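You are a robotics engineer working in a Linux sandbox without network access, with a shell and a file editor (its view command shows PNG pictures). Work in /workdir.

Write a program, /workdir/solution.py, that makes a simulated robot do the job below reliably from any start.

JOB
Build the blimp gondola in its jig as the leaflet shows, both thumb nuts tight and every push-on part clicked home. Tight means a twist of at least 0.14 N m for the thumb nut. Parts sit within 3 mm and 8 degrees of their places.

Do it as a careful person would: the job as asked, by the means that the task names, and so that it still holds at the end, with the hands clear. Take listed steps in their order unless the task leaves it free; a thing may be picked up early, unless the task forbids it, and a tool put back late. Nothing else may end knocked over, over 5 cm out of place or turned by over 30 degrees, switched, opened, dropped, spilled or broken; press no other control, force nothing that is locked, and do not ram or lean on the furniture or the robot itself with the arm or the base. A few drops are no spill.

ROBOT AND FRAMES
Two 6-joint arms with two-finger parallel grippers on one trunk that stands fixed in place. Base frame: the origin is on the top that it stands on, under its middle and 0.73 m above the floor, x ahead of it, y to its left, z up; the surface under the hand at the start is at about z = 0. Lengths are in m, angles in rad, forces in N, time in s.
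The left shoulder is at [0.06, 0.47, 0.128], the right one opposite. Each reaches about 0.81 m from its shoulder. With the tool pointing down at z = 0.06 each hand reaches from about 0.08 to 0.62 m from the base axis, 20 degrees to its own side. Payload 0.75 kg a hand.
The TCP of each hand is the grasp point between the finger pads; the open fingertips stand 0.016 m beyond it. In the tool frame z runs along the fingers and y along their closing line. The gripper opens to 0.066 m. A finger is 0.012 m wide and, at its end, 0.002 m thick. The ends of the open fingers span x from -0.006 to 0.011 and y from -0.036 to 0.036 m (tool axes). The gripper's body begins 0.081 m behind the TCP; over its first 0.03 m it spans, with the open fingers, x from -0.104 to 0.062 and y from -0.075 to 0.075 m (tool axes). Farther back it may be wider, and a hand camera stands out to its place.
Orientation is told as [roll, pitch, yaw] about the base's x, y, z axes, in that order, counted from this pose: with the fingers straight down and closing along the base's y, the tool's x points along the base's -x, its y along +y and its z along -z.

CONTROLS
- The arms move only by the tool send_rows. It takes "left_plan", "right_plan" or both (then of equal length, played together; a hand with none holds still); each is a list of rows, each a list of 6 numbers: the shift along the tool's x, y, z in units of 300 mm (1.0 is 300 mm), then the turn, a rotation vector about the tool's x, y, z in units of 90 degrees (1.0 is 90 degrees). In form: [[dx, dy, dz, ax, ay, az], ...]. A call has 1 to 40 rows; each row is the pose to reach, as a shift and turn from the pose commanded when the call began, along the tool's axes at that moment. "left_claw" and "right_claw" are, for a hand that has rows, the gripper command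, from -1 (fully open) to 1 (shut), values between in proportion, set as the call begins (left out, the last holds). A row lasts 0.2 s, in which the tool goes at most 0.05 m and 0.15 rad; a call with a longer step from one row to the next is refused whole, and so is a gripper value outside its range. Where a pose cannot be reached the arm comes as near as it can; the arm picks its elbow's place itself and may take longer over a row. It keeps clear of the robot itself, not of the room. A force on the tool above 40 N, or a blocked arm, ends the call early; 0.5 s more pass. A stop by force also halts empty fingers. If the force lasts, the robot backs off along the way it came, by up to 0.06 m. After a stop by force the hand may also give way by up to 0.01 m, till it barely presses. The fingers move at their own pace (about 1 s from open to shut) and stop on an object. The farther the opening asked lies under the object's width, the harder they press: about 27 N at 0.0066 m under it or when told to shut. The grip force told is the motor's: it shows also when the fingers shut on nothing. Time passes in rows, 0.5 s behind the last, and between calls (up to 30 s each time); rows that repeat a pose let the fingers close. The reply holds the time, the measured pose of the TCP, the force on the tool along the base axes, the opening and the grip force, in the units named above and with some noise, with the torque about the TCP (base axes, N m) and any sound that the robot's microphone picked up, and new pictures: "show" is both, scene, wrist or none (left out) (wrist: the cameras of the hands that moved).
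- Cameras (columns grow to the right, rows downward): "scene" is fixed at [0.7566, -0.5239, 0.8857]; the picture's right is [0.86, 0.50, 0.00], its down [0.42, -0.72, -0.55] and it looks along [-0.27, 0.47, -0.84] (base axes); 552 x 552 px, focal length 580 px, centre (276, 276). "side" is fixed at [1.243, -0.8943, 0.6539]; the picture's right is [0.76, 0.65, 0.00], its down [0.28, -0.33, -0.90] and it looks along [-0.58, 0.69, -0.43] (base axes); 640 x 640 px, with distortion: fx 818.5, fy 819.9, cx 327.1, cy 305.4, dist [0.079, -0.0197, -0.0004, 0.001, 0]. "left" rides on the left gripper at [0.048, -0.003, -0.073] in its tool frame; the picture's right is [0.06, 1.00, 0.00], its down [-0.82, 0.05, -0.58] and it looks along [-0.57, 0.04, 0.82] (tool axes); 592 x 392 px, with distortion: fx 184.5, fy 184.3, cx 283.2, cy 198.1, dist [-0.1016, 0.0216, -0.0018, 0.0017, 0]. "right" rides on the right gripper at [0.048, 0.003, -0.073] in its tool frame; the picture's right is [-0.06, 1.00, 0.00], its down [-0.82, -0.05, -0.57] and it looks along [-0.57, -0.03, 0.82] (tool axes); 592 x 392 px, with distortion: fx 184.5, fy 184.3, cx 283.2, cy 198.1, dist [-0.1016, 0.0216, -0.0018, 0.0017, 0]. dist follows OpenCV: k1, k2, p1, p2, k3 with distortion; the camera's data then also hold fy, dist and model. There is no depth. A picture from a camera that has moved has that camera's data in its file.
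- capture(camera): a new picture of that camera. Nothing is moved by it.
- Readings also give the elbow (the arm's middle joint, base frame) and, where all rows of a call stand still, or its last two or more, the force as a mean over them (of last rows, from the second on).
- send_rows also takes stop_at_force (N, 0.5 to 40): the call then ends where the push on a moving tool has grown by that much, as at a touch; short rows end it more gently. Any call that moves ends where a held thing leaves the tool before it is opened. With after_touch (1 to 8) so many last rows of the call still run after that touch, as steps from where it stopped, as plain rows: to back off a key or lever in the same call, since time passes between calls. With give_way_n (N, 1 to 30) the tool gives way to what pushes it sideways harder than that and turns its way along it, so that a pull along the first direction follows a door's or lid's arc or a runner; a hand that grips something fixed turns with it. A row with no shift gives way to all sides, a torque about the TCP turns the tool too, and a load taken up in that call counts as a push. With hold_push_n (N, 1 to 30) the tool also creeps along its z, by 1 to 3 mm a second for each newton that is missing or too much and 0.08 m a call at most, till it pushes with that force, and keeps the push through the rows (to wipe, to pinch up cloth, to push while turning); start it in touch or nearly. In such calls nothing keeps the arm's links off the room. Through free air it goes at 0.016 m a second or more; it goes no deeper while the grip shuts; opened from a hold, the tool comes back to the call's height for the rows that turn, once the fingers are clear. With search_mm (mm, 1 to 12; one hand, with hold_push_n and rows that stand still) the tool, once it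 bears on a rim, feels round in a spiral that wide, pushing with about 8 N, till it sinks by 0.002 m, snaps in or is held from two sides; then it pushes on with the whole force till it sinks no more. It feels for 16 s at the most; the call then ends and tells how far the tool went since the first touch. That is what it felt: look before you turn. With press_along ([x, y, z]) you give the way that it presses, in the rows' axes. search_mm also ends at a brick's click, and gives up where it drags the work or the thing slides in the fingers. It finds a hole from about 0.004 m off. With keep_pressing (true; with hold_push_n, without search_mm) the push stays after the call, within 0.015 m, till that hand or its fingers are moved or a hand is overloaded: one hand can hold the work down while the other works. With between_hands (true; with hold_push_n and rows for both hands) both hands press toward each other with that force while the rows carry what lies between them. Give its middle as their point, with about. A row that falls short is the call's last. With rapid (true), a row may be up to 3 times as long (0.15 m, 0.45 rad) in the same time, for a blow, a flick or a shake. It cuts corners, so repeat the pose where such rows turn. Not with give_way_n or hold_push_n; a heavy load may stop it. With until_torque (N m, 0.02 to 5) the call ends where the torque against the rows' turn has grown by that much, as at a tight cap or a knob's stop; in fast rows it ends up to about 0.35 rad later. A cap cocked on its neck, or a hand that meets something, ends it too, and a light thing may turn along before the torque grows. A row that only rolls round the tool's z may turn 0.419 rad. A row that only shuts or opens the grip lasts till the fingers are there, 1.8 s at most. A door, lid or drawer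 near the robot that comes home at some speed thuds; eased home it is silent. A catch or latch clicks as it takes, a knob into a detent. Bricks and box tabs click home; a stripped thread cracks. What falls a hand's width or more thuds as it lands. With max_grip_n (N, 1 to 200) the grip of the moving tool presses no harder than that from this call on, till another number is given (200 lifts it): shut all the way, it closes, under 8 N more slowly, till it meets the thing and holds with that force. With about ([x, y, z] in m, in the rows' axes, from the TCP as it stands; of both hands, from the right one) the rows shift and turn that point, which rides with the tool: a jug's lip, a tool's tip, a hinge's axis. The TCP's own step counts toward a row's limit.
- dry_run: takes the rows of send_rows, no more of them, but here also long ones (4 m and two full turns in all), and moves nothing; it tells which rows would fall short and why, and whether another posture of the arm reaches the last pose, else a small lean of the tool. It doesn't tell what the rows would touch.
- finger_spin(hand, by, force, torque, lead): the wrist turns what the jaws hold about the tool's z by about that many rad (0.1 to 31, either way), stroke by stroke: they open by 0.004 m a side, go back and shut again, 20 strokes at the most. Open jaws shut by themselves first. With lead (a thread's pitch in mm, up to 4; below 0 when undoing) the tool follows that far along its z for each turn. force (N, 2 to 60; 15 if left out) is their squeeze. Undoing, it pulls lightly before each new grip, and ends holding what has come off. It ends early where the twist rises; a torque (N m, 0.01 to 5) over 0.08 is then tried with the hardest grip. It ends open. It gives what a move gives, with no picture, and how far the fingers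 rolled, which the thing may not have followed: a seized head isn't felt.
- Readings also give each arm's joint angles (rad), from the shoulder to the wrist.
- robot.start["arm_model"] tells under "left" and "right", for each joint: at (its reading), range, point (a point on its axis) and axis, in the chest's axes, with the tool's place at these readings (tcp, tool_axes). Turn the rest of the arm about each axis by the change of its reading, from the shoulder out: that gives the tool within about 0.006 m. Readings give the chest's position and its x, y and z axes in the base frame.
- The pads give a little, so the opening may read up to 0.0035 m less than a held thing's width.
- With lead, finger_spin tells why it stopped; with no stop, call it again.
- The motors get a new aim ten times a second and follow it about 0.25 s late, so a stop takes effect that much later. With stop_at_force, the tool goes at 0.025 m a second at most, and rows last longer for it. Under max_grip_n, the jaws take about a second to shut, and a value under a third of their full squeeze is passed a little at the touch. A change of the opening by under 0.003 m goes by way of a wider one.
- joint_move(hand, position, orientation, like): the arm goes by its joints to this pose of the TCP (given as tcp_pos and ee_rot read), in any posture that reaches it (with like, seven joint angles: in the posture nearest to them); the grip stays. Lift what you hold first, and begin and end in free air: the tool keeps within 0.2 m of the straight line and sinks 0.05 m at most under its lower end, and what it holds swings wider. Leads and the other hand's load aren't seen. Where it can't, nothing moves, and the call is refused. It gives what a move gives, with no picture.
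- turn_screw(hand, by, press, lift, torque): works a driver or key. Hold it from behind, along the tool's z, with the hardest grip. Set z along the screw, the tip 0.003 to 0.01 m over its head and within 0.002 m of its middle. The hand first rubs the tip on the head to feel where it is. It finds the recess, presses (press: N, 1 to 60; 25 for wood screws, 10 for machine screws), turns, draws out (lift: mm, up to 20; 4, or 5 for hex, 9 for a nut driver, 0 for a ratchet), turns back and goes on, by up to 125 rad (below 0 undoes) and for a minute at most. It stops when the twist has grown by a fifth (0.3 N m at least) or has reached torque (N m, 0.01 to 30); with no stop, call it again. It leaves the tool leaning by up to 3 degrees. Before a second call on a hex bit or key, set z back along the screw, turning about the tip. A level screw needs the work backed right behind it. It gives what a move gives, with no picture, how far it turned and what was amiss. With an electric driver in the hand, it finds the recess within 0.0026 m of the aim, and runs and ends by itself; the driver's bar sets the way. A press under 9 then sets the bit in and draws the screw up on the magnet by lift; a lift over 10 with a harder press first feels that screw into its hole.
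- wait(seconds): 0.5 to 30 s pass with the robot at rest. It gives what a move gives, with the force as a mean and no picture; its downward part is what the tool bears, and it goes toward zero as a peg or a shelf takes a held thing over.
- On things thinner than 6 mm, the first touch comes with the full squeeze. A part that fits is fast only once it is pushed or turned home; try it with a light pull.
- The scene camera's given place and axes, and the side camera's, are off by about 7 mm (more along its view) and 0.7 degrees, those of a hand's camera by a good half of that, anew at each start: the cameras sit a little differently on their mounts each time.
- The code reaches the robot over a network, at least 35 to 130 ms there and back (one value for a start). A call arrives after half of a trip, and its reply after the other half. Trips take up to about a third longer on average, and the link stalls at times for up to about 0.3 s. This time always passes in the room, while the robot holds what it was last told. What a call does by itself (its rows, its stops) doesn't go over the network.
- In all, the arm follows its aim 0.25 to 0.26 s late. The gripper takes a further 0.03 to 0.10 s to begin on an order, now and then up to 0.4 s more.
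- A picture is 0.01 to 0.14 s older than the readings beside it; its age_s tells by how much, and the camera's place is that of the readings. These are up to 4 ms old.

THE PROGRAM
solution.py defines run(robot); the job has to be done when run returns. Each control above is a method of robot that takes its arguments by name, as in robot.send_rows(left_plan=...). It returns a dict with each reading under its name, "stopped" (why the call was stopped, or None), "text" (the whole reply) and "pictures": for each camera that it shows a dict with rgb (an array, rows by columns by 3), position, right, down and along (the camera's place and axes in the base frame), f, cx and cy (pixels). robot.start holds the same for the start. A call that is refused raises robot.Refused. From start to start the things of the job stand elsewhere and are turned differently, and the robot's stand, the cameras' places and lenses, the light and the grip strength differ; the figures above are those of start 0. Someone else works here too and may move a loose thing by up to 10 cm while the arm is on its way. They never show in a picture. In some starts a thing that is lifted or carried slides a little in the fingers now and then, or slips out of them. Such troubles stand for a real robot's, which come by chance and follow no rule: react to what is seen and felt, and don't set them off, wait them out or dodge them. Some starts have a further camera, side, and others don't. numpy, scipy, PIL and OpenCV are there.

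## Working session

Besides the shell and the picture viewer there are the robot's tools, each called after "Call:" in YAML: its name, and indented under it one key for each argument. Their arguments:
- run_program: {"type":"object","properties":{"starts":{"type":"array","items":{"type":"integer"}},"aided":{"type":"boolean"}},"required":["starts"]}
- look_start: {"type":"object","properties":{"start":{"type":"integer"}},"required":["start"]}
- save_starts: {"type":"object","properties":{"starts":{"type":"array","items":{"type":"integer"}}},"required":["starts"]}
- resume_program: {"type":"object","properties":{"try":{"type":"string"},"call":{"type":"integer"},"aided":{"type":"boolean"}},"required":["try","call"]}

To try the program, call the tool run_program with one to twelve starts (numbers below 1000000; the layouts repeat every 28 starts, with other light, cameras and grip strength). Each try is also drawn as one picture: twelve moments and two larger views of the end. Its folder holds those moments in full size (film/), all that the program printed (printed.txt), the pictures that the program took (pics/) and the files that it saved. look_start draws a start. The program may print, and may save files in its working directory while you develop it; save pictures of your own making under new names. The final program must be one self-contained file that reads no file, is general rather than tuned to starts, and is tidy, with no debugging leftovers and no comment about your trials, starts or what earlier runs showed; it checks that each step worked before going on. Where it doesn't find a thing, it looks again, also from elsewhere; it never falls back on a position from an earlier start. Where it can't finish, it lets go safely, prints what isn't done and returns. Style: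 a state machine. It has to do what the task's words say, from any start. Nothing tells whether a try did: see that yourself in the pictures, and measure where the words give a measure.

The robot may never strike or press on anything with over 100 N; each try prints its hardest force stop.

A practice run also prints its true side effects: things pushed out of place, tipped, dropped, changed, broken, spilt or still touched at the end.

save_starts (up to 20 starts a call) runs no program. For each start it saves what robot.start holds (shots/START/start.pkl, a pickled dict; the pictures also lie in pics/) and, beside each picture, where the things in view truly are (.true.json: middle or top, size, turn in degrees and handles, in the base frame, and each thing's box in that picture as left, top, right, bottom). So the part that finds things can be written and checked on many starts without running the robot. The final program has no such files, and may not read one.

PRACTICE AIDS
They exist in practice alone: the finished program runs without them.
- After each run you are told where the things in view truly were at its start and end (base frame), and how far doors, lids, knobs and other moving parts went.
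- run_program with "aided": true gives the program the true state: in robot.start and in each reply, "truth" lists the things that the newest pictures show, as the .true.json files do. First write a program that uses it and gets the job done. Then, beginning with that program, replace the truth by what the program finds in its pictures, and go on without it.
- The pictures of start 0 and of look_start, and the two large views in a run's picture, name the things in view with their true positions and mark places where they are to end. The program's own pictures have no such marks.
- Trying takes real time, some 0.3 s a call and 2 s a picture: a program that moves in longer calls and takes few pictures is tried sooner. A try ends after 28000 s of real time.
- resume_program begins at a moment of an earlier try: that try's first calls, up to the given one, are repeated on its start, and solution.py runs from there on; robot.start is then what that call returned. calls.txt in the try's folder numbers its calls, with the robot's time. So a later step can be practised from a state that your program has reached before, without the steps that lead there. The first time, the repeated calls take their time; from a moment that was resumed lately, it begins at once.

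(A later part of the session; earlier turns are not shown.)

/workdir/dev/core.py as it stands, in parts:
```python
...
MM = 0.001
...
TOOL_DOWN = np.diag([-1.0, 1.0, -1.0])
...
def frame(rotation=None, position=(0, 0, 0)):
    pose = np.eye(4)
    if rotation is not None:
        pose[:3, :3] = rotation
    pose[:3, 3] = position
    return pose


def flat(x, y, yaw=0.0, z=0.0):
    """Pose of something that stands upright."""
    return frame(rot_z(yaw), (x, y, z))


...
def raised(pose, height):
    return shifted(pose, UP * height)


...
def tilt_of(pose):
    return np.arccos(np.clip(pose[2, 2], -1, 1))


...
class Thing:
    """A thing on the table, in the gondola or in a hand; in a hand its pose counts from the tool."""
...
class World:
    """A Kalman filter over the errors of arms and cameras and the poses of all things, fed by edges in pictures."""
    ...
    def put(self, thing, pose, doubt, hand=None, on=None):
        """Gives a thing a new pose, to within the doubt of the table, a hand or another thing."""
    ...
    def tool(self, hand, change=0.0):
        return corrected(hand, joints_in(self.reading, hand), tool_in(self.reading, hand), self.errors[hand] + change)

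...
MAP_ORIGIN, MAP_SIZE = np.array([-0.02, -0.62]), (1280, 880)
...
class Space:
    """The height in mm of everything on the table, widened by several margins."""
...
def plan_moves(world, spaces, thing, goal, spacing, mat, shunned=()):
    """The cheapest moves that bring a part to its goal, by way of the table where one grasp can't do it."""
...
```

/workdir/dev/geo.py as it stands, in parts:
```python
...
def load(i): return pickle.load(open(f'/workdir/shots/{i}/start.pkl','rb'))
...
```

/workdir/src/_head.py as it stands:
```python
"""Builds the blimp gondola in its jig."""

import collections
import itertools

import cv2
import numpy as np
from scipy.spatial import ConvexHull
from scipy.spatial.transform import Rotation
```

```bash
cd /workdir; cat src/f_finding.py src/g_world.py
```

```text
CONTRASTS = TINTS - TINTS[0]
TURNS = {"slug": 0, "spacer": 0, "nut": 0, "duct": 0, "red pod": 0, "green pod": 0, "battery": np.pi, "gyro": np.pi,
         "radio": np.pi, "black propeller": np.pi, "orange propeller": np.pi}
RANDOM = np.random.default_rng(0)


def period(kind):
    """The turn after which a thing looks the same again; 0 for a round one."""
    return TURNS.get(kind, 2 * np.pi)


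def on_grid(view, camera, height, cell):
    """A grid over the table at a height: its places, their pixels, and which are in the picture."""
    places = np.dstack(np.meshgrid(np.arange(0.12, 0.8, cell), np.arange(-0.62, 0.66, cell), height))
    pixels = view.project(camera, places)
    sight = places - camera[:3, 3]
    return places, pixels, view.inside(pixels, 2) & (sight @ camera[:3, 2] > 0.45 * np.linalg.norm(sight, axis=2))


def off_mat(view, camera):
    """How each pixel's tint differs from that of the mat round about it."""
    if view.off_mat is None:
        tints = view.tints(0.5)
        _, pixels, seen = on_grid(view, camera, 0.0, 0.01)
        hues = sample(tints, pixels)[seen][:, 1:]
        hue = TINTS[0, 1:]
        for spread in (0.15, 0.1, 0.08):
            hue = np.average(hues, 0, np.exp(-((hues - hue) ** 2).sum(1) / spread ** 2) + 1e-9)
        weight = np.exp(-((tints[..., 1:] - hue) ** 2).sum(2, keepdims=True) / 0.1 ** 2).astype(np.float32) + 1e-9
        weighted = np.dstack([tints * weight, weight])
        local = cv2.GaussianBlur(weighted, (0, 0), 7) + 0.02 * weighted.mean((0, 1))
        view.off_mat = tints - local[..., :3] / local[..., 3:]
    return view.off_mat


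def foreign(differences):
    """Near 1 for pixels that are not mat, near 0 for the mat and its shadows."""
    size = (differences ** 2) @ np.float32([0.15, 1, 1])
    return size ** 2 / (size ** 2 + 0.2 ** 4)


def covered(view, camera, bodies):
    """The pixels that the bodies take up."""
    mask = np.zeros(view.rgb.shape[:2], np.uint8)
    for shape, pose in bodies:
        for solid in shape.solids:
            corners = apply(pose, solid.corners)
            if ((corners - camera[:3, 3]) @ camera[:3, 2] > 0.01).all():
                cv2.fillConvexPoly(mask, cv2.convexHull(np.round(view.project(camera, corners)).astype(np.int32)), 1)
    return mask


def grown(mask, radius):
    size = 2 * int(radius) + 1
    return cv2.dilate(mask, cv2.getStructuringElement(cv2.MORPH_ELLIPSE, (size, size)))


def plan_view(shape, yaw, cell):
    """The contrast to the mat that a thing shows from above, its footprint, and a band of mat round it."""
    fine, blur = cell / 2, 0.3 * np.median(shape.points[:, 2]) + 0.004
    half = int((np.linalg.norm(shape.points[:, :2], axis=1).max() + blur) / cell) + 4
    colours = np.zeros((4 * half + 2,) * 2, np.uint8)
    for solid in sorted(shape.solids, key=lambda solid: solid.corners[:, 2].max()):
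        corners = np.round((solid.corners @ rot_z(yaw).T)[:, :2] / fine + 2 * half + 0.5).astype(np.int32)
        cv2.fillConvexPoly(colours, cv2.convexHull(corners), PALETTE.index(solid.colour))
    footprint = np.float32(colours > 0)
    band = grown(footprint, blur / fine + 6) - grown(footprint, blur / fine)
    return [cv2.resize(image, None, fx=0.5, fy=0.5, interpolation=cv2.INTER_AREA)
            for image in (CONTRASTS[colours], footprint, band)]


def candidates(view, camera, kind, known, count):
    """Places on the table that look like a thing, leaving out the pixels that are known."""
    shape = SHAPES[kind]
    cell = 0.003 if shape.radius < 0.05 else 0.006
    places, pixels, seen = on_grid(view, camera, 0.7 * np.median(shape.points[:, 2]) + 0.002, cell)
    if not seen.any():
        return []
    x, y, width, height = cv2.boundingRect(seen.astype(np.uint8))
    places, pixels, seen = (grid[y:y + height, x:x + width] for grid in (places, pixels, seen))
    image = sample(off_mat(view, camera) * (1 - known[..., None]), pixels) * seen[..., None]
    power, other = (image ** 2).sum(2), foreign(image)
    yaws = np.arange(0, max(period(kind), 1e-3), min(np.pi / 4, 3 * cell / shape.radius))
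    scores = []
    for yaw in yaws:
        contrast, footprint, band = plan_view(shape, yaw, cell)
        product = sum(cv2.filter2D(image[..., k], -1, contrast[..., k]) for k in range(3))
        alike = 2 * product / (cv2.filter2D(power, -1, footprint) + (contrast ** 2).sum())
        apart = cv2.filter2D(other, -1, footprint / footprint.sum() - 1.5 * band / band.sum())
        scores.append(0.3 * alike + 0.8 * apart if kind == "duct" else alike + 0.3 * apart)
    best, which = np.max(scores, 0), np.argmax(scores, 0)
    peaks = (best == grown(best, 5)) & (best > max(0.3, 0.5 * best.max())) & seen
    order = np.argsort(-best[peaks])[:count]
    return [flat(x, y, yaws[k]) for (x, y, _), k in zip(places[peaks][order], which[peaks][order])]


def best_twist(view, edges, rows, points, camera, pivot, covariance, tries):
    """The twist about the pivot, drawn from the covariance, that lays some edge points best on the picture."""
    pixels, slopes = view.slopes(camera, points)
    flow = np.concatenate([np.cross((points - pivot)[:, :, None], slopes, axis=1), slopes], 1)
    mean, spread, score = np.zeros(6), covariance, 0.0
    for share in (1.0, 0.5, 0.3, 0.2):
        wobble = np.sqrt(np.einsum("nik,ij,njk->", flow, spread, flow) / len(rows))
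        twists = RANDOM.multivariate_normal(mean, spread, int(tries * share), check_valid="ignore")
        twists[0] = mean
        blur = 0.6 if wobble < 3 else 1.2 if wobble < 6 else 2.5 if wobble < 12 else 4.0
        scores = agreement(view, edges, pixels + np.tensordot(twists, flow, (1, 1)), blur, rows).mean(1)
        elite = twists[np.argsort(-scores)[:10]]
        mean, spread, score = elite[0], 0.7 * np.cov(elite.T) + 0.05 * spread, scores.max()
    return mean, score


def flat_doubt(shift, yaw):
    """Covariance of a thing that stands on a level surface."""
    return np.diag([1e-4, 1e-4, yaw, shift, shift, 2e-5]) ** 2


def colour_fit(view, camera, body, others):
    """How well the pixels where a body should show have its colours."""
    spots = np.argwhere(covered(view, camera, [body]))[:, ::-1]
    spots = spots[::max(1, len(spots) // 300)]
    if not len(spots):
        return 0.0
    _, _, colour, owner = cast([body] + others, camera[:3, 3], view.rays(camera, spots))
    fits = likeness(off_mat(view, camera)[spots[:, 1], spots[:, 0]], CONTRASTS[colour])[owner == 0]
    return fits.mean() if len(fits) else 0.0


def crowding(view, camera, body, known):
    """The share of the pixels just outside a body that are neither mat nor known."""
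    mask = covered(view, camera, [body])
    band = (grown(mask, 5) > grown(mask, 2)) & (known == 0)
    return foreign(off_mat(view, camera)[band]).mean() if band.any() else 0.0


def match(view, camera, kind, pose, others, known, shift=0.005):
    """The pose near a guess at which a standing thing fits the picture best, and how well (0 to 1)."""
    shape = SHAPES[kind]
    others = [(other, place) for other, place in others
              if np.linalg.norm(np.cross(apply(place, other.centre) - camera[:3, 3], unit(pose[:3, 3] - camera[:3, 3])))
              < other.radius + 2 * shape.radius]

    def refined(guess, scale):
        edges = Edges(view, camera, [(shape, guess)] + others, [0], spacing=3 if shape.radius < 0.05 else 6)
        rows = np.flatnonzero(edges.clear)
        if len(rows) < 6:
            return 0.0, guess
        doubt = flat_doubt(shift * scale, scale * min(0.25, shift / shape.radius) * (period(kind) > 0))
        twist, score = best_twist(view, edges, rows, edges.places([guess])[rows], camera, guess[:3, 3], doubt, 200)
        return score, nudged(guess, twist * [0, 0, 1, 1, 1, 0])

    def rated(score, guess):
        return (score + colour_fit(view, camera, (shape, guess), others)) / 2, guess

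    first, pose = refined(pose, 1.0)
    if first < 0.15:
        return 0.0, pose
    step = np.pi if shape.radius > 0.05 else np.pi / 4
    turned = [refined(pose @ flat(0, 0, yaw), 0.7) for yaw in np.arange(step, period(kind) - 0.1, step)]
    likely = sorted([(first, pose)] + turned, key=lambda pair: -pair[0])[:3]
    score, pose = max((rated(*refined(guess, 0.3)) for _, guess in likely), key=lambda pair: pair[0])
    return score - 0.6 * crowding(view, camera, (shape, pose), known), pose


def discover(view, camera, kinds, bodies):
    """Finds things of these kinds among the known bodies: a list of score, kind and pose."""
    found, kinds, bodies = [], list(kinds), list(bodies)
    for smallest, least in ((0.07, 0.45), (0.0, 0.62), (0.0, 0.4)):
        known = grown(covered(view, camera, bodies), 1)
        offers = [(*match(view, camera, kind, pose, bodies, known), kind)
                  for kind in sorted(set(kinds)) if SHAPES[kind].radius > smallest
                  for pose in candidates(view, camera, kind, known, kinds.count(kind) + 3)]
        for score, pose, kind in sorted(offers, key=lambda offer: -offer[0]):
            mask = covered(view, camera, [(SHAPES[kind], pose)]) > 0
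            if score > least and kind in kinds and known[mask].mean() < 0.5:
                found.append((score, kind, pose))
                kinds.remove(kind)
                bodies.append((SHAPES[kind], pose))
                known[mask] = 1
    return found


def find_leaflet(view, camera):
    """The pose of the leaflet's lower edge: paper behind it, mat before it and beyond its ends."""
    along = np.linspace(-0.205, 0.205, 21)
    paper = [(-0.485 * z, y, z) for z in (0.008, 0.04) for y in np.r_[along, 3 * [-0.205, 0.205]]]
    mat = [(x, y, 0) for x in (0.008, 0.02) for y in along] + [(0, s * y, 0) for s in SIDES for y in np.linspace(0.22, 0.25, 6)]
    points, signs = np.array(paper + mat), np.r_[np.ones(len(paper)), -np.ones(len(mat))]
    other = cv2.GaussianBlur(foreign(off_mat(view, camera)), (0, 0), 1.5) - 0.5
    places = RANDOM.uniform([0.15, -0.3, -0.7], [0.5, 0.35, 0.7], (20000, 3))
    for spread in (1.0, 0.5, 0.25, 0.1, 0.0):
        c, s = np.cos(places[:, 2:]), np.sin(places[:, 2:])
        pixels = view.project(camera, np.dstack([places[:, :1] + c * points[:, 0] - s * points[:, 1],
                                                 places[:, 1:2] + s * points[:, 0] + c * points[:, 1],
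                                                 0 * c + points[:, 2]]))
        scores = (sample(other, pixels) * view.inside(pixels) * signs).mean(1)
        places = places[np.argsort(-scores)[:20]].repeat(50, 0) + RANDOM.normal(0, [0.006, 0.03, 0.04], (1000, 3)) * spread
    return 2 * scores.max(), flat(*places[0])
OFFSETS, FLEX, BASE, WANDER, MOUNT = slice(0, 6), slice(6, 9), slice(9, 15), slice(15, 21), slice(21, 27)
ARM_DOUBT = np.r_[0.012, 0.015, 0.015, 0.035, 0.035, 0.04, 0.01, 0.015, 0.03, [0.004] * 3, 0.005, 0.005, 0.003,
                  [0.0015] * 3, [0.0004] * 3, [0.005] * 3, [0.003] * 3]
SCENE_DOUBT = np.r_[[0.012] * 3, [0.01] * 3]
MODEL_DOUBT = np.r_[[0.001] * 3, [0.00012] * 3]


def base_shift(hand, errors):
    return nudged(frame(None, SHOULDERS[hand]), errors[BASE]) @ frame(None, -SHOULDERS[hand])


def corrected(hand, joints, read, errors):
    """Where a tool truly is that reads like this."""
    elbow, wrist, tool = links(hand, joints)
    out = np.array([np.cos(joints[0]), np.sin(joints[0]), 0])
    levers = np.array([wrist - SHOULDERS[hand], wrist - elbow, tool[:3, 3] - wrist]) @ out
    bent = joints + errors[OFFSETS]
    bent[[1, 2, 4]] += errors[FLEX] * levers
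    return nudged(base_shift(hand, errors) @ forward(hand, bent) @ inverse(tool) @ read, errors[WANDER])


def carried(offset):
    """Turns a twist about one point into the same motion about a point this far from it."""
    matrix = np.eye(6)
    matrix[3:, :3] = np.cross(offset, np.eye(3))
    return matrix


class Thing:
    """A thing on the table, in the gondola or in a hand; in a hand its pose counts from the tool."""

    def __init__(self, kind):
        self.kind, self.shape = kind, SHAPES[kind]
        self.pose, self.hand, self.fitted = None, None, False


class World:
    """A Kalman filter over the errors of arms and cameras and the poses of all things, fed by edges in pictures."""

    def __init__(self, start):
        self.reading = start
        self.errors = {"left": np.zeros(27), "right": np.zeros(27), "scene": np.zeros(6)}
        self.slots = {"left": slice(0, 27), "right": slice(27, 54), "scene": slice(54, 60)}
        self.covariance = np.diag(np.r_[ARM_DOUBT, ARM_DOUBT, SCENE_DOUBT] ** 2)
        self.things, self.leaflet = [], None

    def note(self, reply):
        """Takes in new readings; the small error that no model explains is forgotten as an arm moves on."""
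        for hand in HANDS:
            kept = np.exp(-np.linalg.norm(joints_in(reply, hand) - joints_in(self.reading, hand)))
            rows = np.arange(len(self.covariance))[self.slots[hand]][WANDER]
            self.errors[hand][WANDER] *= kept
            self.covariance[rows] *= kept
            self.covariance[:, rows] *= kept
            self.covariance[rows, rows] += (1 - kept ** 2) * ARM_DOUBT[WANDER] ** 2
        self.reading = reply

    def put(self, thing, pose, doubt, hand=None, on=None):
        """Gives a thing a new pose, to within the doubt of the table, a hand or another thing."""
        if thing not in self.slots:
            self.slots[thing] = slice(len(self.covariance), len(self.covariance) + 6)
            self.covariance = np.pad(self.covariance, (0, 6))
        if thing not in self.things:
            self.things.append(thing)
        slot, link = self.slots[thing], np.zeros((6, len(self.covariance)))
        if on is not None:
            link[:, self.slots[on]] = carried(pose[:3, 3] - on.pose[:3, 3])
        shared = link @ self.covariance
        self.covariance[slot], self.covariance[:, slot] = shared, shared.T
        self.covariance[slot, slot] = shared @ link.T + doubt
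        thing.pose, thing.hand = pose, hand

    def loosen(self, thing, doubt):
        self.covariance[self.slots[thing], self.slots[thing]] += doubt

    def tool(self, hand, change=0.0):
        return corrected(hand, joints_in(self.reading, hand), tool_in(self.reading, hand), self.errors[hand] + change)

    def camera(self, source, view, change=0.0):
        errors = self.errors[source] + change
        if source == "scene":
            return nudged(view.told, errors)
        return self.tool(source, change) @ nudged(inverse(tool_in(self.reading, source)) @ view.told, errors[MOUNT])

    def where(self, thing):
        return thing.pose if thing.hand is None else self.tool(thing.hand) @ thing.pose

    def joints_for(self, hand, poses):
        """The joint readings at which the tool truly has these poses."""
        return solve(hand, inverse(base_shift(hand, self.errors[hand])) @ poses) - self.errors[hand][OFFSETS]

    def screens(self, source):
        """What else hides things from a camera: the leaflet and a hand's own fingers."""
        bodies = [] if self.leaflet is None else [(SHAPES["leaflet"], self.leaflet)]
        if source in HANDS:
            tool, half = self.tool(source), self.reading[source + "_grip_width"] / 2
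            bodies += [(shape, tool @ frame(None, (0, side * half, 0))) for shape, side in zip(FINGERS, SIDES)]
        return bodies

    def bodies(self, source, without=None):
        return [(thing.shape, self.where(thing)) for thing in self.things if thing is not without] + self.screens(source)

    def sensitivity(self, source, pose_at):
        """How a pose turns and shifts with each entry of the filter."""
        matrix, steps = np.zeros((6, len(self.covariance))), np.eye(len(self.errors[source])) * 1e-5
        pose = pose_at(0.0)
        matrix[:, self.slots[source]] = np.transpose([twist_between(pose, pose_at(step)) for step in steps]) / 1e-5
        return pose, matrix

    def relations(self, source, view):
        """For each thing, how it seems to move before the camera with each entry of the filter."""
        camera, of_camera = self.sensitivity(source, lambda change: self.camera(source, view, change))
        matrices = []
        for thing in self.things:
            origin = self.where(thing)[:3, 3]
            matrix = -carried(origin - camera[:3, 3]) @ of_camera
            if thing.hand is None:
                matrix[:, self.slots[thing]] += np.eye(6)
            else:
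                tool, of_tool = self.sensitivity(thing.hand, lambda change: self.tool(thing.hand, change))
                matrix += carried(origin - tool[:3, 3]) @ of_tool
                matrix[:, self.slots[thing]] += np.kron(np.eye(2), tool[:3, :3])
            matrices.append(matrix)
        return matrices

    def advance(self, change):
        for source in self.errors:
            self.errors[source] += change[self.slots[source]]
        for thing in self.things:
            thing.pose = nudged(thing.pose, change[self.slots[thing]])

    def edges(self, source, view):
        """The expected edges, their places, and how far each moves across itself with a twist of its thing."""
        camera, bodies = self.camera(source, view), self.bodies(source)
        edges = Edges(view, camera, bodies, range(len(self.things)), spacing=3.0 if source == "scene" else 4.0)
        poses = np.array([pose for _, pose in bodies])
        points = edges.places(poses)
        across = np.einsum("nij,nj->ni", view.slopes(camera, points)[1], edges.across)
        return edges, points, np.c_[np.cross(points - poses[edges.body, :3, 3], across), across]

    def align(self, source, view, relations):
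        """Searches widely for each thing whose place in the picture is unsure, the largest first."""
        camera, (edges, points, rates) = self.camera(source, view), self.edges(source, view)
        change, covariance = np.zeros(len(self.covariance)), self.covariance
        counts = np.bincount(edges.body[edges.clear], minlength=len(self.things))
        for index in np.argsort(-counts)[:np.count_nonzero(counts >= 8)]:
            rows, relation = np.flatnonzero(edges.clear & (edges.body == index)), relations[index]
            rows = rows[::1 + len(rows) // 250]
            information = rates[rows].T @ rates[rows] / len(rows)
            doubt, pose = relation @ covariance @ relation.T, self.where(self.things[index])
            if np.trace(information @ doubt) > 0.5:
                moved = nudged(pose, relation @ change)
                twist, score = best_twist(view, edges, rows, apply(moved @ inverse(pose), points[rows]), camera,
                                          moved[:3, 3], 2.5 * doubt, 1500 if len(rows) > 60 else 500)
                if score > 0.35:
                    gain = covariance @ relation.T @ np.linalg.solve(np.eye(6) + 4 * information @ doubt, 4 * information)
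                    change, covariance = change + gain @ twist, covariance - gain @ relation @ covariance
        return change

    def observe(self, source, view):
        """Corrects everything by one picture and tells how well each thing in it agrees with its expected edges."""
        relations = self.relations(source, view)
        total = self.align(source, view, relations)
        self.advance(total)
        unity, scores = np.eye(len(total)), {}
        for reach in (3.0, 2.0):
            edges, _, rates = self.edges(source, view)
            if not len(edges):
                return {}
            offsets, quality = find_edges(view, edges, edges.pixels, reach)
            groups = {index: np.flatnonzero(edges.body == index) for index in np.unique(edges.body)}
            step = np.zeros(len(total))
            for scale in (reach / 2, reach / 3, 0.6):
                information, pull, scores = np.zeros_like(unity), np.zeros(len(total)), {}
                for index, rows in groups.items():
                    thing, relation, clear = self.things[index], relations[index], edges.clear[rows]
                    weights = quality[rows] / (1 + ((offsets[rows] - rates[rows] @ (relation @ step)) / scale) ** 2) ** 2
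                    if clear.sum() >= 8:
                        scores[thing] = weights[clear].mean()
                    if scores.get(thing, weights.mean() * 2) > 0.15:
                        weighted = rates[rows].T * weights / 0.5 ** 2
                        soften = np.linalg.inv(np.eye(6) + weighted @ rates[rows] * MODEL_DOUBT ** 2)
                        information += relation.T @ (soften @ weighted @ rates[rows]) @ relation
                        pull += relation.T @ (soften @ weighted @ offsets[rows])
                system = unity + self.covariance @ information
                step = np.linalg.solve(system, self.covariance @ pull - total)
            self.advance(step)
            total += step
        covariance = np.linalg.solve(system, self.covariance)
        self.covariance = (covariance + covariance.T) / 2
        return scores
```

```bash
cd /workdir; cat src/h_space.py src/i_planning.py; cat dev/sv.py dev/mklay.py dev/t9.py dev/build.py; cat solution.py
```

```text
MAP_ORIGIN, MAP_SIZE = np.array([-0.02, -0.62]), (1280, 880)
MARGINS = (1.5, 4, 7, 11, 16)
HEADROOM = np.array([0.001, 0.003, 0.006])


def hand_points(opening):
    """Points on the hand in the tool's axes, and for each a grade of how much room it needs."""
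    rows = []
    for z, back, front, inner, outer in ((16, -3, 8, 0, 2), (9, -5, 10, 0.6, 4), (1, -8, 12, 1.2, 8), (-8, -11, 15, 2, 12),
                                         (-18, -15, 19, 3, 17), (-30, -22, 26, 4, 23), (-44, -29, 30, 5, 27)):
        rows += [(x, side * (opening / MM / 2 + y), z, int(z < 0)) for side in SIDES for y in (inner, outer)
                 for x in np.linspace(back, front, 3 if z > 0 else 4)]
    rows += [(x, y, z, 2) for x, z in ((-22, -60), (0, -60), (22, -60)) for y in range(-80, 81, 16)]
    rows += [(x, y, z, 2) for x, z in ((40, -72), (62, -72), (62, -95)) for y in (-10, 0, 10)]
    rows += [(x, y, z, 2) for x, z in ((-50, -85), (-80, -82), (-107, -88), (-112, -130)) for y in (-24, -8, 8, 24)]
    rows += [(x, y, z, 2) for x in (-35, 35) for y in (-45, 0, 45) for z in (-100, -140, -190)]
    rows = np.array(rows)
    return rows[:, :3] * MM, rows[:, 3].astype(int)


def arm_points(hand, joints):
    """Points along the lower sides of upper arm and forearm, for many postures at once."""
    swing, upper, lower = joints[:, 0], joints[:, 1], joints[:, 1] + joints[:, 2]
    first = np.array([(0.025, z) for z in np.arange(0.1, 0.31, 0.02)] + [(0.085, 0.28), (0.085, 0.31)])
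    second = np.array([(0.03, z) for z in np.arange(0.0, 0.33, 0.025)])

    def swung(points, angle):
        c, s = np.cos(angle)[:, None], np.sin(angle)[:, None]
        return np.stack([c * points[:, 0] + s * points[:, 1], c * points[:, 1] - s * points[:, 0]], -1)

    out, up = np.moveaxis(np.hstack([swung(first, upper), swung(UPPER_ARM[None, ::2], upper) + swung(second, lower)]), -1, 0)
    c, s = np.cos(swing)[:, None], np.sin(swing)[:, None]
    return SHOULDERS[hand] + np.hstack([np.dstack([c * out - s * y, s * out + c * y, up]) for y in (-0.035, 0.0, 0.035)])


def map_cells(points):
    return np.round((points[..., :2] - MAP_ORIGIN) / MM).astype(np.int32)


class Space:
    """The height in mm of everything on the table, widened by several margins."""

    def __init__(self, bodies, leaflet, clutter):
        heights = clutter.copy()
        for back in range(0, 260, 4):
            corners = [(-x * MM, y, 0) for x in (back - 4, back + 4) for y in (-0.217, 0.217)]
            self.draw(heights, apply(leaflet, corners), min(2.07 * back + 8, 280, 620 - 2.3 * back))
        for shape, pose in bodies:
            for solid in shape.solids:
                corners = apply(pose, solid.corners)
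                self.draw(heights, corners, corners[:, 2].max() / MM, [apply(pose, cut.corners) for cut in solid.cuts])
        self.heights, layers, done = heights, [], 0
        for margin in MARGINS:
            heights = grown(heights, int(margin) - done)
            layers.append(heights)
            done = int(margin)
        self.layers = np.array(layers)

    @staticmethod
    def draw(heights, corners, top, cuts=()):
        cells = np.clip(map_cells(corners), 0, np.array(MAP_SIZE[::-1]) - 1)
        x, y, width, height = cv2.boundingRect(cells)
        patch = np.zeros((height, width), np.int16)
        cv2.fillConvexPoly(patch, cv2.convexHull(cells - [x, y]).astype(np.int32), round(top))
        for cut in cuts:
            cv2.fillConvexPoly(patch, cv2.convexHull(map_cells(cut) - [x, y]).astype(np.int32), round(cut[:, 2].min() / MM))
        np.maximum(heights[y:y + height, x:x + width], patch, out=heights[y:y + height, x:x + width])

    def room(self, points, grades):
        """For each set of points 0 if it touches something, up to 3 if it has room to spare."""
        cells = np.clip(map_cells(points), 0, np.array(MAP_SIZE[::-1]) - 1)
        lowest = (points[..., 2] - HEADROOM[grades]) / MM
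        return sum((lowest > self.layers[grades + spare, cells[..., 1], cells[..., 0]]).all(-1) for spare in range(3))

    def room_for(self, hand, joints, tools, points, grades):
        """The same for an arm in many postures, with these points riding on its tool."""
        arm = arm_points(hand, joints)
        riding = np.einsum("nij,pj->npi", tools[:, :3, :3], points) + tools[:, None, :3, 3]
        return np.minimum(self.room(riding, grades), self.room(arm, np.full(arm.shape[1], 2)))
PAD = np.array([0.0023, 0.0, 0.012])
TIP_CORNERS = np.array([(-0.003, 0, 0.016), (0.008, 0, 0.016)])
LEANS = np.radians([-36, -29, -22, -15, -8, 0, 8, 15, 22, 29, 36, 43, 50])
FULL_OPENING = 0.066
HOVER = 0.04

Hold = collections.namedtuple("Hold", "x y z heading width cost fits", defaults=(0.0, True))
HOLDS = {
    "hull": [Hold(x, 0, 10, 0, 56, abs(x + 3) / 15) for x in (-33, -18, -3, 12, 27)],
    "battery": [Hold(x, 0, 12, 0, 34, abs(x) / 10) for x in (-12, 0, 12)],
    "slug": [Hold(0, 0, 20, 0, 14)],
    "spacer": [Hold(0, 0, 6, 0, 14)],
    "boom": [Hold(0, 0, 5, 90, 12)] + [Hold(0, s * y, 3, 90, 12, y / 40) for s in SIDES for y in (20, 48, 70)]
            + [Hold(0, s * 100, 14, a, 8, 2 + abs(a) / 15, False) for s in SIDES for a in (-30, -15, 0, 15, 30)],
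    "board": [Hold(x, 0, 2, 0, 50, abs(x) / 10) for x in (-15, 0, 15)],
    "nut": [Hold(0, 0, 3, 0, 22)],
    "fin": [Hold(-3, 0, 6, 0, 6)],
    "camera": [Hold(0, 0, 9, 0, 24)],
    "gyro": [Hold(0, 0, 10, 0, 26), Hold(0, 0, 10, 90, 16, 0.5)],
    "green pod": [Hold(0, 0, 4, 0, 24), Hold(0, 0, 17, 0, 18, 1)],
    "duct": [Hold(0, 0, 10, 0, 58)],
    "black propeller": [Hold(0, 0, 9, a, 14, abs(a - 90) / 90) for a in (0, 45, 90, 135)],
}
HOLDS.update({"radio": HOLDS["gyro"], "red pod": HOLDS["green pod"], "orange propeller": HOLDS["black propeller"]})
Move = collections.namedtuple("Move", "hand grasp source target final")


class Grasp:
    """A pose of the tool in a part's axes, leaning about the closing line, with its lowest tip at the hold's height."""

    def __init__(self, hold, flipped, lean):
        rotation = aimed(np.zeros(3), np.radians(hold.heading) + flipped * np.pi, lean)[:3, :3]
        position = np.array([hold.x, hold.y, hold.z]) * MM
        position -= np.r_[(rotation @ PAD)[:2], (TIP_CORNERS @ rotation[2]).min()]
        self.tool, self.hold, self.width = frame(rotation, position), hold, hold.width * MM
        self.opening = min(self.width + 0.013, FULL_OPENING)
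        self.cost = hold.cost + (lean / 0.55) ** 2 + 0.5 * (lean < 0)


def grasps_of(kind):
    flips = (0, 1) if period(kind) > np.pi else (0,)
    return [Grasp(hold, flipped, lean) for hold in HOLDS[kind] for flipped in flips for lean in LEANS]


def equivalents(spacing):
    """The turns about the vertical that leave a part as good as it was."""
    return np.array([flat(0, 0, yaw) for yaw in np.arange(0, 2 * np.pi - 0.01, spacing or np.pi / 12)])


def tool_costs(world, space, hand, tools, opening, lift=0.0):
    """How awkward each of many tool poses is; infinite where the arm can't hold it or come down to it."""
    flat_tools = tools.reshape(-1, 4, 4)
    above = flat_tools.copy()
    above[:, 2, 3] += HOVER
    joints, higher = world.joints_for(hand, flat_tools), world.joints_for(hand, above)
    costs = np.full(len(joints), np.inf)
    rows = np.flatnonzero(within_limits(joints) & within_limits(higher) & (np.abs(joints - higher).max(1) < 0.6))
    for some in np.array_split(rows, 1 + len(rows) // 2000):
        q, lifted = joints[some], flat_tools[some].copy()
        lifted[:, 2, 3] += lift
        room = space.room_for(hand, q, lifted, *hand_points(opening))
        strain = (np.maximum(0.8 - q[:, 2], 0) / 0.3) ** 2 + (np.maximum(0.6 - q[:, 4], 0) / 0.3) ** 2
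        costs[some] = np.array([np.inf, 2.5, 0.6, 0.0])[room] + strain + 0.3 * q[:, 3] ** 2 + 0.02 * q[:, 5] ** 2
    return costs.reshape(tools.shape[:-2])


def grasp_costs(world, space, grasps, poses, spacing, lift=lambda grasp: 0.0):
    """Cost of each hand and grasp on a part at each pose, and the part's equivalent pose that gives it."""
    turned = np.asarray(poses)[:, None] @ equivalents(spacing)
    costs = np.array([[tool_costs(world, space, hand, turned @ grasp.tool, grasp.opening, lift(grasp))
                       for grasp in grasps] for hand in HANDS])
    return np.moveaxis(costs.min(-1), -1, 0), turned, np.moveaxis(costs.argmin(-1), -1, 0)


def resting_places(space, thing, mat):
    """Poses on the free mat at which a part can be put down for a new grasp."""
    free = cv2.distanceTransform(np.uint8((space.heights == 0) & mat), cv2.DIST_L2, 3) * MM
    yaws = np.arange(0, max(period(thing.kind), 1e-3), np.pi / 12 if thing.shape.radius > 0.05 else np.pi / 8)
    poses = np.array([flat(x, y, yaw) for x in np.arange(0.24, 0.62, 0.02) for y in np.arange(-0.4, 0.45, 0.02) for yaw in yaws])
    outline = thing.shape.points[::1 + len(thing.shape.points) // 150]
    cells = map_cells(np.einsum("nij,pj->npi", poses[:, :3, :3], outline) + poses[:, None, :3, 3])
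    gaps = free[cells[..., 1], cells[..., 0]].min(1)
    return poses[gaps > 0.01], np.maximum(0.025 - gaps[gaps > 0.01], 0) * 100


def plan_moves(world, spaces, thing, goal, spacing, mat, shunned=()):
    """The cheapest moves that bring a part to its goal, by way of the table where one grasp can't do it."""
    with_it, without_it = spaces
    grasps = grasps_of(thing.kind)
    own = np.array([[grasp.cost + 3 * sum(np.abs(grasp.tool - move.grasp.tool).max() < 0.15 for move in shunned
                                          if move.hand == hand) for grasp in grasps] for hand in HANDS])
    first = grasp_costs(world, with_it, grasps, [thing.pose], period(thing.kind))
    last = grasp_costs(world, without_it, grasps, [goal], spacing, lambda grasp: shortfall(thing.kind, grasp))
    last[0][:, :, [not grasp.hold.fits for grasp in grasps]] = np.inf

    def move(start, i, end, j):
        costs = start[0][i] + own + end[0][j]
        h, g = np.unravel_index(costs.argmin(), costs.shape)
        return Move(HANDS[h], grasps[g], start[1][i, start[2][i, h, g]], end[1][j, end[2][j, h, g]], end is last)

    plans = [((first[0] + own + last[0]).min(), [move(first, 0, last, 0)])]
    if plans[0][0] > REGRASP_COST + 1.5 and thing.kind != "fin":
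        places, tight = resting_places(without_it, thing, mat)
        some = RANDOM.permutation(len(places))[:60000 // len(grasps) // len(equivalents(period(thing.kind))) * 4]
        between = grasp_costs(world, without_it, grasps, places[some], period(thing.kind))
        costs, toll = between[0].reshape(len(some), -1), REGRASP_COST + tight[some]
        there = (costs + (first[0] + own).ravel()).min(1) + toll
        onward = (costs + (last[0] + own).ravel()).min(1)
        i = (there + onward).argmin()
        plans.append((there[i] + onward[i], [move(first, 0, between, i), move(between, i, last, 0)]))
        near, far = np.argsort(there)[:150], np.argsort(onward + toll)[:150]
        twice = np.array([there[k] + (costs[k] + own.ravel() + costs[far]).min(1) + toll[far] + onward[far] for k in near])
        i, j = near[twice.argmin() // len(far)], far[twice.argmin() % len(far)]
        plans.append((twice.min(), [move(first, 0, between, i), move(between, i, between, j), move(between, j, last, 0)]))
    cost, moves = min(plans, key=lambda plan: plan[0])
    return cost, moves if np.isfinite(cost) else []


REGRASP_COST = 3.0


def shortfall(kind, grasp):
    """How far above its place a part must be let go so that the fingertips stay off the hull."""
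    return max(0.0, 0.0095 - grasp.hold.z * MM) if kind == "boom" and abs(grasp.hold.y) < 35 else 0.0
from core import *
import pickle
np.set_printoptions(precision=2,suppress=True,linewidth=200)
def draw(view,cam,bodies,wanted=None,k=2,box=None,spacing=3):
    e=Edges(view,cam,bodies,range(len(bodies)) if wanted is None else wanted,spacing)
    im=view.rgb.astype(np.uint8);o=np.zeros(2)
    if box is not None:
        x,y,w=[int(v) for v in box];im=cv2.copyMakeBorder(im,400,400,400,400,0)[y-w+400:y+w+400,x-w+400:x+w+400];o=np.array([x-w,y-w])
    im=cv2.resize(im,None,fx=k,fy=k,interpolation=cv2.INTER_CUBIC)
    for p,c in zip(e.pixels,e.clear):
        cv2.circle(im,tuple(int(v) for v in np.round(((p-o+.5)*k-.5)*8)),8,(255,0,255) if c else (0,255,255),-1,cv2.LINE_AA,3)
    return im
def save(fn,T,cols):
    T=list(T)
    while len(T)%cols: T.append(T[0]*0)
    cv2.imwrite(fn,np.vstack([np.hstack(T[i:i+cols]) for i in range(0,len(T),cols)])[...,::-1])
def rows6(view,cam,X,across,pivot):
    px,sl=view.slopes(cam,X);a=np.einsum('nij,nj->ni',sl,across);return px,np.c_[np.cross(X-pivot,a),a]
rng=np.random.default_rng(0)
def coarse(view,cam,bodies,wanted,sig):
    sig=np.array(sig,float);piv=cam[:3,3]+cam[:3,2]*0.085
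    for blur,n in((4,1500),(2.5,500),(1.5,300)):
        e=Edges(view,cam,bodies,wanted,5,1.5);r=np.flatnonzero(e.clear)
        if len(r)<10: return cam
        X=e.places([b[1] for b in bodies])[r];px,sl=view.slopes(cam,X);piv=cam[:3,3]+cam[:3,2]*0.085
        J=np.concatenate([np.cross((X-piv)[:,:,None],sl,axis=1),sl],1)
        m=np.zeros(6);C=np.diag(sig**2)
        for it in range(3):
            x=rng.multivariate_normal(m,C,n//(1+it));x[0]=m
            s=agreement(view,e,px-np.einsum('kj,nji->kni',x,J),blur,r).mean(1)
            el=x[np.argsort(-s)[:15]];m=el[:6].mean(0);C=np.cov(el.T)*1.2+np.diag((sig*.1)**2)
        cam=frame(None,piv+m[3:])@frame(turn(m[:3]))@frame(None,-piv)@cam;sig=sig*.4
    return cam
def fine(view,cam,bodies,wanted,reaches=(4,2.5,2)):
    for reach in reaches:
        e=Edges(view,cam,bodies,wanted);X=e.places([b[1] for b in bodies])
        px,G=rows6(view,cam,X,e.across,cam[:3,3]);off,q=find_edges(view,e,px,reach);x=np.zeros(6);G=-G
        for sc in(reach/2,reach/3,.6,.5):
            r=off-G@x;w=q/(1+(r/sc)**2)**2
            H=(G.T*w)@G+np.diag([1/.05**2]*3+[1/.005**2]*3);x=np.linalg.solve(H,(G.T*w)@off)
        cam=nudged(cam,x)
    return cam,w.sum()/len(w),len(w),np.sqrt(np.diag(np.linalg.inv(H)))
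def survey():
    L=pickle.load(open('/workdir/runs/006_start2/log.pkl','rb'))
    return [dict(i=i,tag=tag,h=list(r['pictures'])[0],pic=list(r['pictures'].values())[0],r={k:v for k,v in r.items() if k!='pictures'}) for i,(tag,cmd,r) in enumerate(L) if r['pictures']]
def findobj(views,shape,pose,others,sig=(.008,.008,3.),spin=True):
    """grid search of one upright object in several calibrated views"""
    best=[]
    for yaw in (yaw_of(pose)+np.arange(0,2*np.pi,np.pi/18) if spin else [yaw_of(pose)]):
        P=flat(*pose[:2,3],yaw,pose[2,3]);g=np.arange(-sig[0],sig[0]+1e-4,.0012);D=np.array([(a,b,0) for a in g for b in g]);s=0
        for v,cam in views:
            e=Edges(v,cam,[(shape,P)]+others,[0]);r=np.flatnonzero(e.clear)
            if len(r)<5: continue
            px,sl=v.slopes(cam,e.places([P])[r]);s=s+agreement(v,e,px+np.einsum('kj,nji->kni',D,sl),1.2,r).mean(1)
        best.append((s.max()/len(views),shifted(P,D[s.argmax()])))
    return max(best,key=lambda t:t[0])
def toolpose(r,h): return frame(Rotation.from_euler('xyz',r[h+'_ee_rot']).as_matrix()@TOOL_DOWN,r[h+'_tcp_pos'])
def fingers(d,cam,v,off=(0,0,0)):
    h=d['h']
    if h=='scene': return []
    T=cam@inverse(v.told)@toolpose(d['r'],h);w=d['r'][h+'_grip_width']/2
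    return [(F,T@frame(None,np.array([0,s*w,0])+off)) for F,s in zip(FINGERS,SIDES)]
# rough layouts for planner tests: scene detection with the camera corrected by the truth
from sv import *
import json
from scipy.optimize import least_squares
NM={'gondola hull':['hull'],'flight battery':['battery'],'propeller duct':['duct'],'ballast slug':['slug'],'board spacer':['spacer'],'control board':['board'],'motor boom':['boom'],'motor pod':['red pod','green pod'],'blimp propeller':['orange propeller','black propeller'],'thumb nut':['nut']}
out={}
for s in range(28):
    st=pickle.load(open(f'../shots/{s}/start.pkl','rb'));v=View(st['pictures']['scene']);tr=json.load(open(f'../shots/{s}/pics/000_scene.true.json'))['things']
    X=np.array([t['centre'] for t in tr]);U=np.array([[(t['box'][0]+t['box'][2])/2,(t['box'][1]+t['box'][3])/2] for t in tr])-.5
    x=least_squares(lambda x:np.r_[(v.project(nudged(v.told,x),X)-U).ravel(),x/.02],np.zeros(6),loss='soft_l1').x;cam=nudged(v.told,x);L=[];kn=covered(v,cam,[])
    used=set()
    for t in tr:
        ks=NM[t['name']];P=flat(*t['centre'][:2],np.radians(t['yaw']-90))
        if ks[0]=='hull': P=P@flat(.005,0)
        k=ks[0] if len(ks)==1 else max([k for k in ks if k not in used],key=lambda k:colour_fit(v,cam,(SHAPES[k],P),[]));used.add(k);L.append((k,P))
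    lf=find_leaflet(v,cam)[1];want=['jig','fin in stand','gyro','radio','camera']
    F=discover(v,cam,want,[(SHAPES[k],P) for k,P in L]+[(SHAPES['leaflet'],lf)]);L+=[(k,P) for a,k,P in F];out[s]=(L,lf,cam)
    print(s,len(L),[(P[:2,3]*1e3).round().tolist() for k,P in L if k=='jig'],set(want)-{k for a,k,P in F},end=' | ')
pickle.dump(out,open('lay.pkl','wb'))
from sv import *
import time,sys
O,C=pickle.load(open('ba.pkl','rb'));V=survey();J=[P for n,P in O if n=='jig'][0]
W=World(V[1]['r']);rng=np.random.default_rng(int(sys.argv[1]));G={}
for n,P in O:
    t=Thing(n);W.put(t,nudged(P,np.r_[0,0,rng.normal()*.03,rng.normal(0,.003,2),0]),flat_doubt(.005,.06));G[t]=P
first=[d for d in V if d['i'] in(5,39)]
for d in first+[d for d in V if d['h']!='scene'][int(sys.argv[1])::3]:
    W.note(d['r']);v=View(d['pic']);h=d['h'];c0=W.camera(h,v);t0=time.time();sc=W.observe(h,v);c=W.camera(h,v);dt=time.time()-t0
    t=min(sc,key=lambda t:np.linalg.norm(t.pose[:3,3]-c[:3,3]));e=twist_between(inverse(C[d['i']])@G[t],inverse(c)@t.pose);j=twist_between(c0,c)
    print(d['i'],h[0],round(dt,2),'jump',np.degrees(np.linalg.norm(j[:3])).round(2),(np.linalg.norm(j[3:])*1e3).round(1),t.kind[:6],(e[3:]*1e3).round(1),'mount',(W.errors[h][24:]*1e3).round(1),'low:',{t.kind[:7]:round(float(s),2) for t,s in sc.items() if s<.35},np.median(list(sc.values())).round(2))
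import glob,sys
HEAD=open('/workdir/src/_head.py').read()
def text(upto='z'):
    return HEAD+''.join('\n\n'+open(f).read() for f in sorted(glob.glob('/workdir/src/[a-z]_*.py')) if f.split('/')[-1][0]<=upto)
def make(upto='z',path='/workdir/dev/core.py'): open(path,'w').write(text(upto))
if __name__=='__main__': make(*sys.argv[1:])
import sys;sys.path.insert(0,'/workdir/dev')
from core import *
import pickle
BAND=np.radians([.33,.85,.5,.35,.4,.45]);SAG=np.radians([0,1.1,.45,0,0,0])
def run(robot):
    log=[];rng=np.random.default_rng(int(abs(robot.start['left_tcp_pos'][0])*1e4));h='left'
    S=dict(cmd=None,q=None)
    def send(qs,tag,**kw):
        T=S['cmd'];rows=[]
        for q in qs:
            d=inverse(T)@forward(h,q);rows.append([float(x) for x in np.r_[d[:3,3]/.3,turn_of(d)/(np.pi/2)]])
        r=robot.send_rows(left_plan=rows,**kw);S['q']=qs[-1];S['cmd']=forward(h,qs[-1]);S['read']=solve(h,tool_in(r,h));log.append((tag,qs[-1].copy(),S.get('tq'),r));return r
    def jm(T):
        r=robot.joint_move(hand=h,position=[float(x) for x in T[:3,3]],orientation=[float(x) for x in Rotation.from_matrix(T[:3,:3]@TOOL_DOWN).as_euler('xyz')]);S['cmd']=T;S['q']=solve(h,T);log.append(('jm',S['q'],None,r))
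    jm(aimed((.42,.25,.2),-.5,0))
    D={'A':[0],'B':[1.3,-1.2,1.,-.7,.4,-.2,0,0],'C':[1.3,1.3,-1.1,-1.1,.9,.9,-.6,-.6,.3,.3,0,0],'D':[1.2,-1.2,1.1,-1,.9,-.8,.7,-.6,.5,-.4,.3,-.2,.1,0]}
    for k in range(20):
        m='ABCD'[k%4]
        while True:
            T=aimed((rng.uniform(.4,.58),rng.uniform(0,.25),.14),rng.uniform(-1.5,0),rng.uniform(0,.6));V=shifted(T,np.r_[rng.uniform(-.04,0),rng.uniform(0,.04),.05])
            if within_limits(solve(h,T)) and within_limits(solve(h,V)): break
        tq=S['tq']=solve(h,T);qv=solve(h,V)-SAG;c=tq-SAG
        send((rows_between(h,S['q'],qv)+rows_between(h,qv,c,.02)+[c+a*BAND for a in D[m]])[-40:],m+'0')
        for i in(1,2,3):
            c=c+(tq-S['read']);send([c+a*BAND for a in D[m]],m+str(i))
        q2=S['tq']=solve(h,raised(T,-.008));send([c+(q2-tq)*a for a in(.25,.5,.75,1,1)],m+'4')
        if k>=17:
            dn=(S['cmd'][:3,:3].T@-UP).tolist()
            try: r=send([S['q']]*4,'push',hold_push_n=5,press_along=dn);print(r['text'][:900] if k==17 else r['stopped'])
            except robot.Refused as e: print(e)
            send([S['q']]*3,'after');send([S['q']+a*BAND for a in D['D']],'after2');jm(V)
    pickle.dump(log,open('log.pkl','wb'))
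```

View /workdir/start0/pics/000_scene.png

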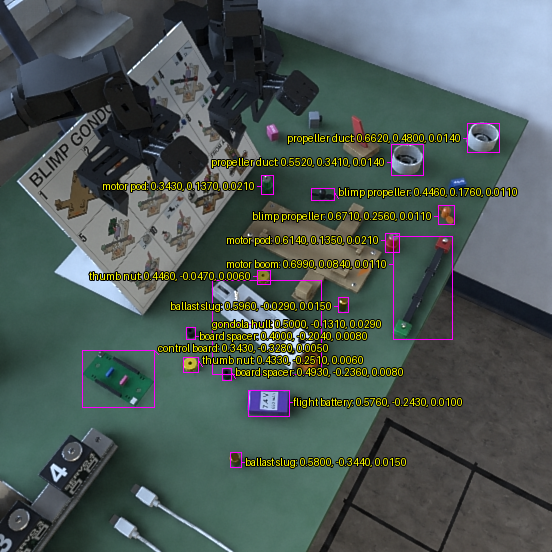

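```bash
cd /workdir/dev; cat > tp.py <<'E'
from sv import *
import time,sys,resource
LAY=pickle.load(open('lay.pkl','rb'))
def mm(x,y,z,yaw=0): return flat(x*MM,y*MM,yaw,z*MM)
STEPS=[('hull',mm(0,0,0),2*np.pi),('battery',mm(-24,0,20),np.pi),('slug',mm(66,13,12),0),('slug',mm(66,-13,12),0),('spacer',mm(-66,0,30),0),('spacer',mm(18,0,30),0),
('boom',mm(40,0,22),2*np.pi),('board',mm(-24,0,46),2*np.pi),('nut',mm(-66,0,48),0),('nut',mm(18,0,48),0),('fin',mm(-99,0,24),2*np.pi),('camera',mm(94,0,18),2*np.pi),
('gyro',mm(-38,0,48),np.pi),('radio',mm(-10,0,48),np.pi),('green pod',mm(40,-100,34),0),('red pod',mm(40,100,34),0),('duct',mm(40,-100,48),0),('duct',mm(40,100,48),0),('black propeller',mm(40,-100,65.5),0),('orange propeller',mm(40,100,65.5),0)]
for s in [int(a) for a in sys.argv[1:]]:
    L,lf,cam=LAY[s];st=pickle.load(open(f'../shots/{s}/start.pkl','rb'));W=World(st);W.leaflet=lf
    for k,P in L:
        if k=='fin in stand':
            W.put(Thing('stand'),P,np.eye(6));W.put(Thing('fin'),raised(P,.018),np.eye(6))
        else: W.put(Thing(k),P,np.eye(6))
    J=[t for t in W.things if t.kind=='jig'][0].pose;H=raised(J,.008);cl=np.zeros(MAP_SIZE,np.int16);mat=np.ones(MAP_SIZE,bool);mat[:,730:]=False;mat[:150]=False
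    out=[];t0=time.time()
    for k,rel,sp in STEPS:
        c=[t for t in W.things if t.kind==k and not t.fitted]
        if not c: out.append(k[:7]+':none');continue
        t=c[0];others=[(o.shape,o.pose) for o in W.things if o is not t];sp2=Space(others,lf,cl)
        cost,mv=plan_moves(W,(sp2,sp2),t,H@rel,sp,mat)
        out.append(f"{k[:7]}:{cost:.1f} "+'>'.join(m.hand[0]+'%d'%round(np.degrees(tilt_of(m.grasp.tool@frame(TOOL_DOWN)))) for m in mv))
        t.pose=H@rel;t.fitted=True
    print(s,round(time.time()-t0),' | '.join(out),flush=True)
print(resource.getrusage(0).ru_maxrss/1e3)
E
python3 build.py; export OMP_NUM_THREADS=1 OPENBLAS_NUM_THREADS=1; timeout 500 python3 tp.py 0 1 2
```

```text
0 46 hull:7.2 r0>l36 | battery:3.6 r0>l22 | slug:3.5 r0>l22 | slug:2.0 r43 | spacer:3.9 r8>l15 | spacer:3.9 r8>l15 | boom:8.3 l36>l8 | board:4.4 r0>l22 | nut:1.5 r29 | nut:4.0 r36 | fin:0.0 l0 | camera:inf  | gyro:0.7 l22 | radio:0.3 l15 | green p:1.5 l36 | red pod:0.9 l29 | duct:1.4 l36 | duct:0.0 l0 | black p:2.6 l36 | orange :0.5 l22
1 48 hull:9.9 r15>l50>l0 | battery:4.1 r8>l29 | slug:0.9 l29 | slug:4.1 r50 | spacer:4.2 r15>l15 | spacer:7.2 r50>l15 | boom:1.5 l15 | board:4.7 r0>l29 | nut:inf  | nut:4.1 r8>l29 | fin:none | camera:1.2 l15 | gyro:0.0 l0 | radio:0.0 l0 | green p:0.5 l22 | red pod:0.0 l0 | duct:0.7 l22 | duct:0.0 l0 | black p:1.4 l29 | orange :0.0 l0
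2 58 hull:inf  | battery:5.6 r0>l29 | slug:4.2 r50 | slug:2.1 r43 | spacer:3.5 r29 | spacer:6.1 r0>l29 | boom:4.0 l36 | board:8.6 r0>l36 | nut:2.6 r43 | nut:3.7 r50 | fin:0.1 l8 | camera:inf  | gyro:none | radio:1.1 l29 | green p:6.5 l50 | red pod:0.0 l0 | duct:5.6 l50 | duct:0.0 l0 | black p:4.2 l50 | orange :inf 
335.84
```

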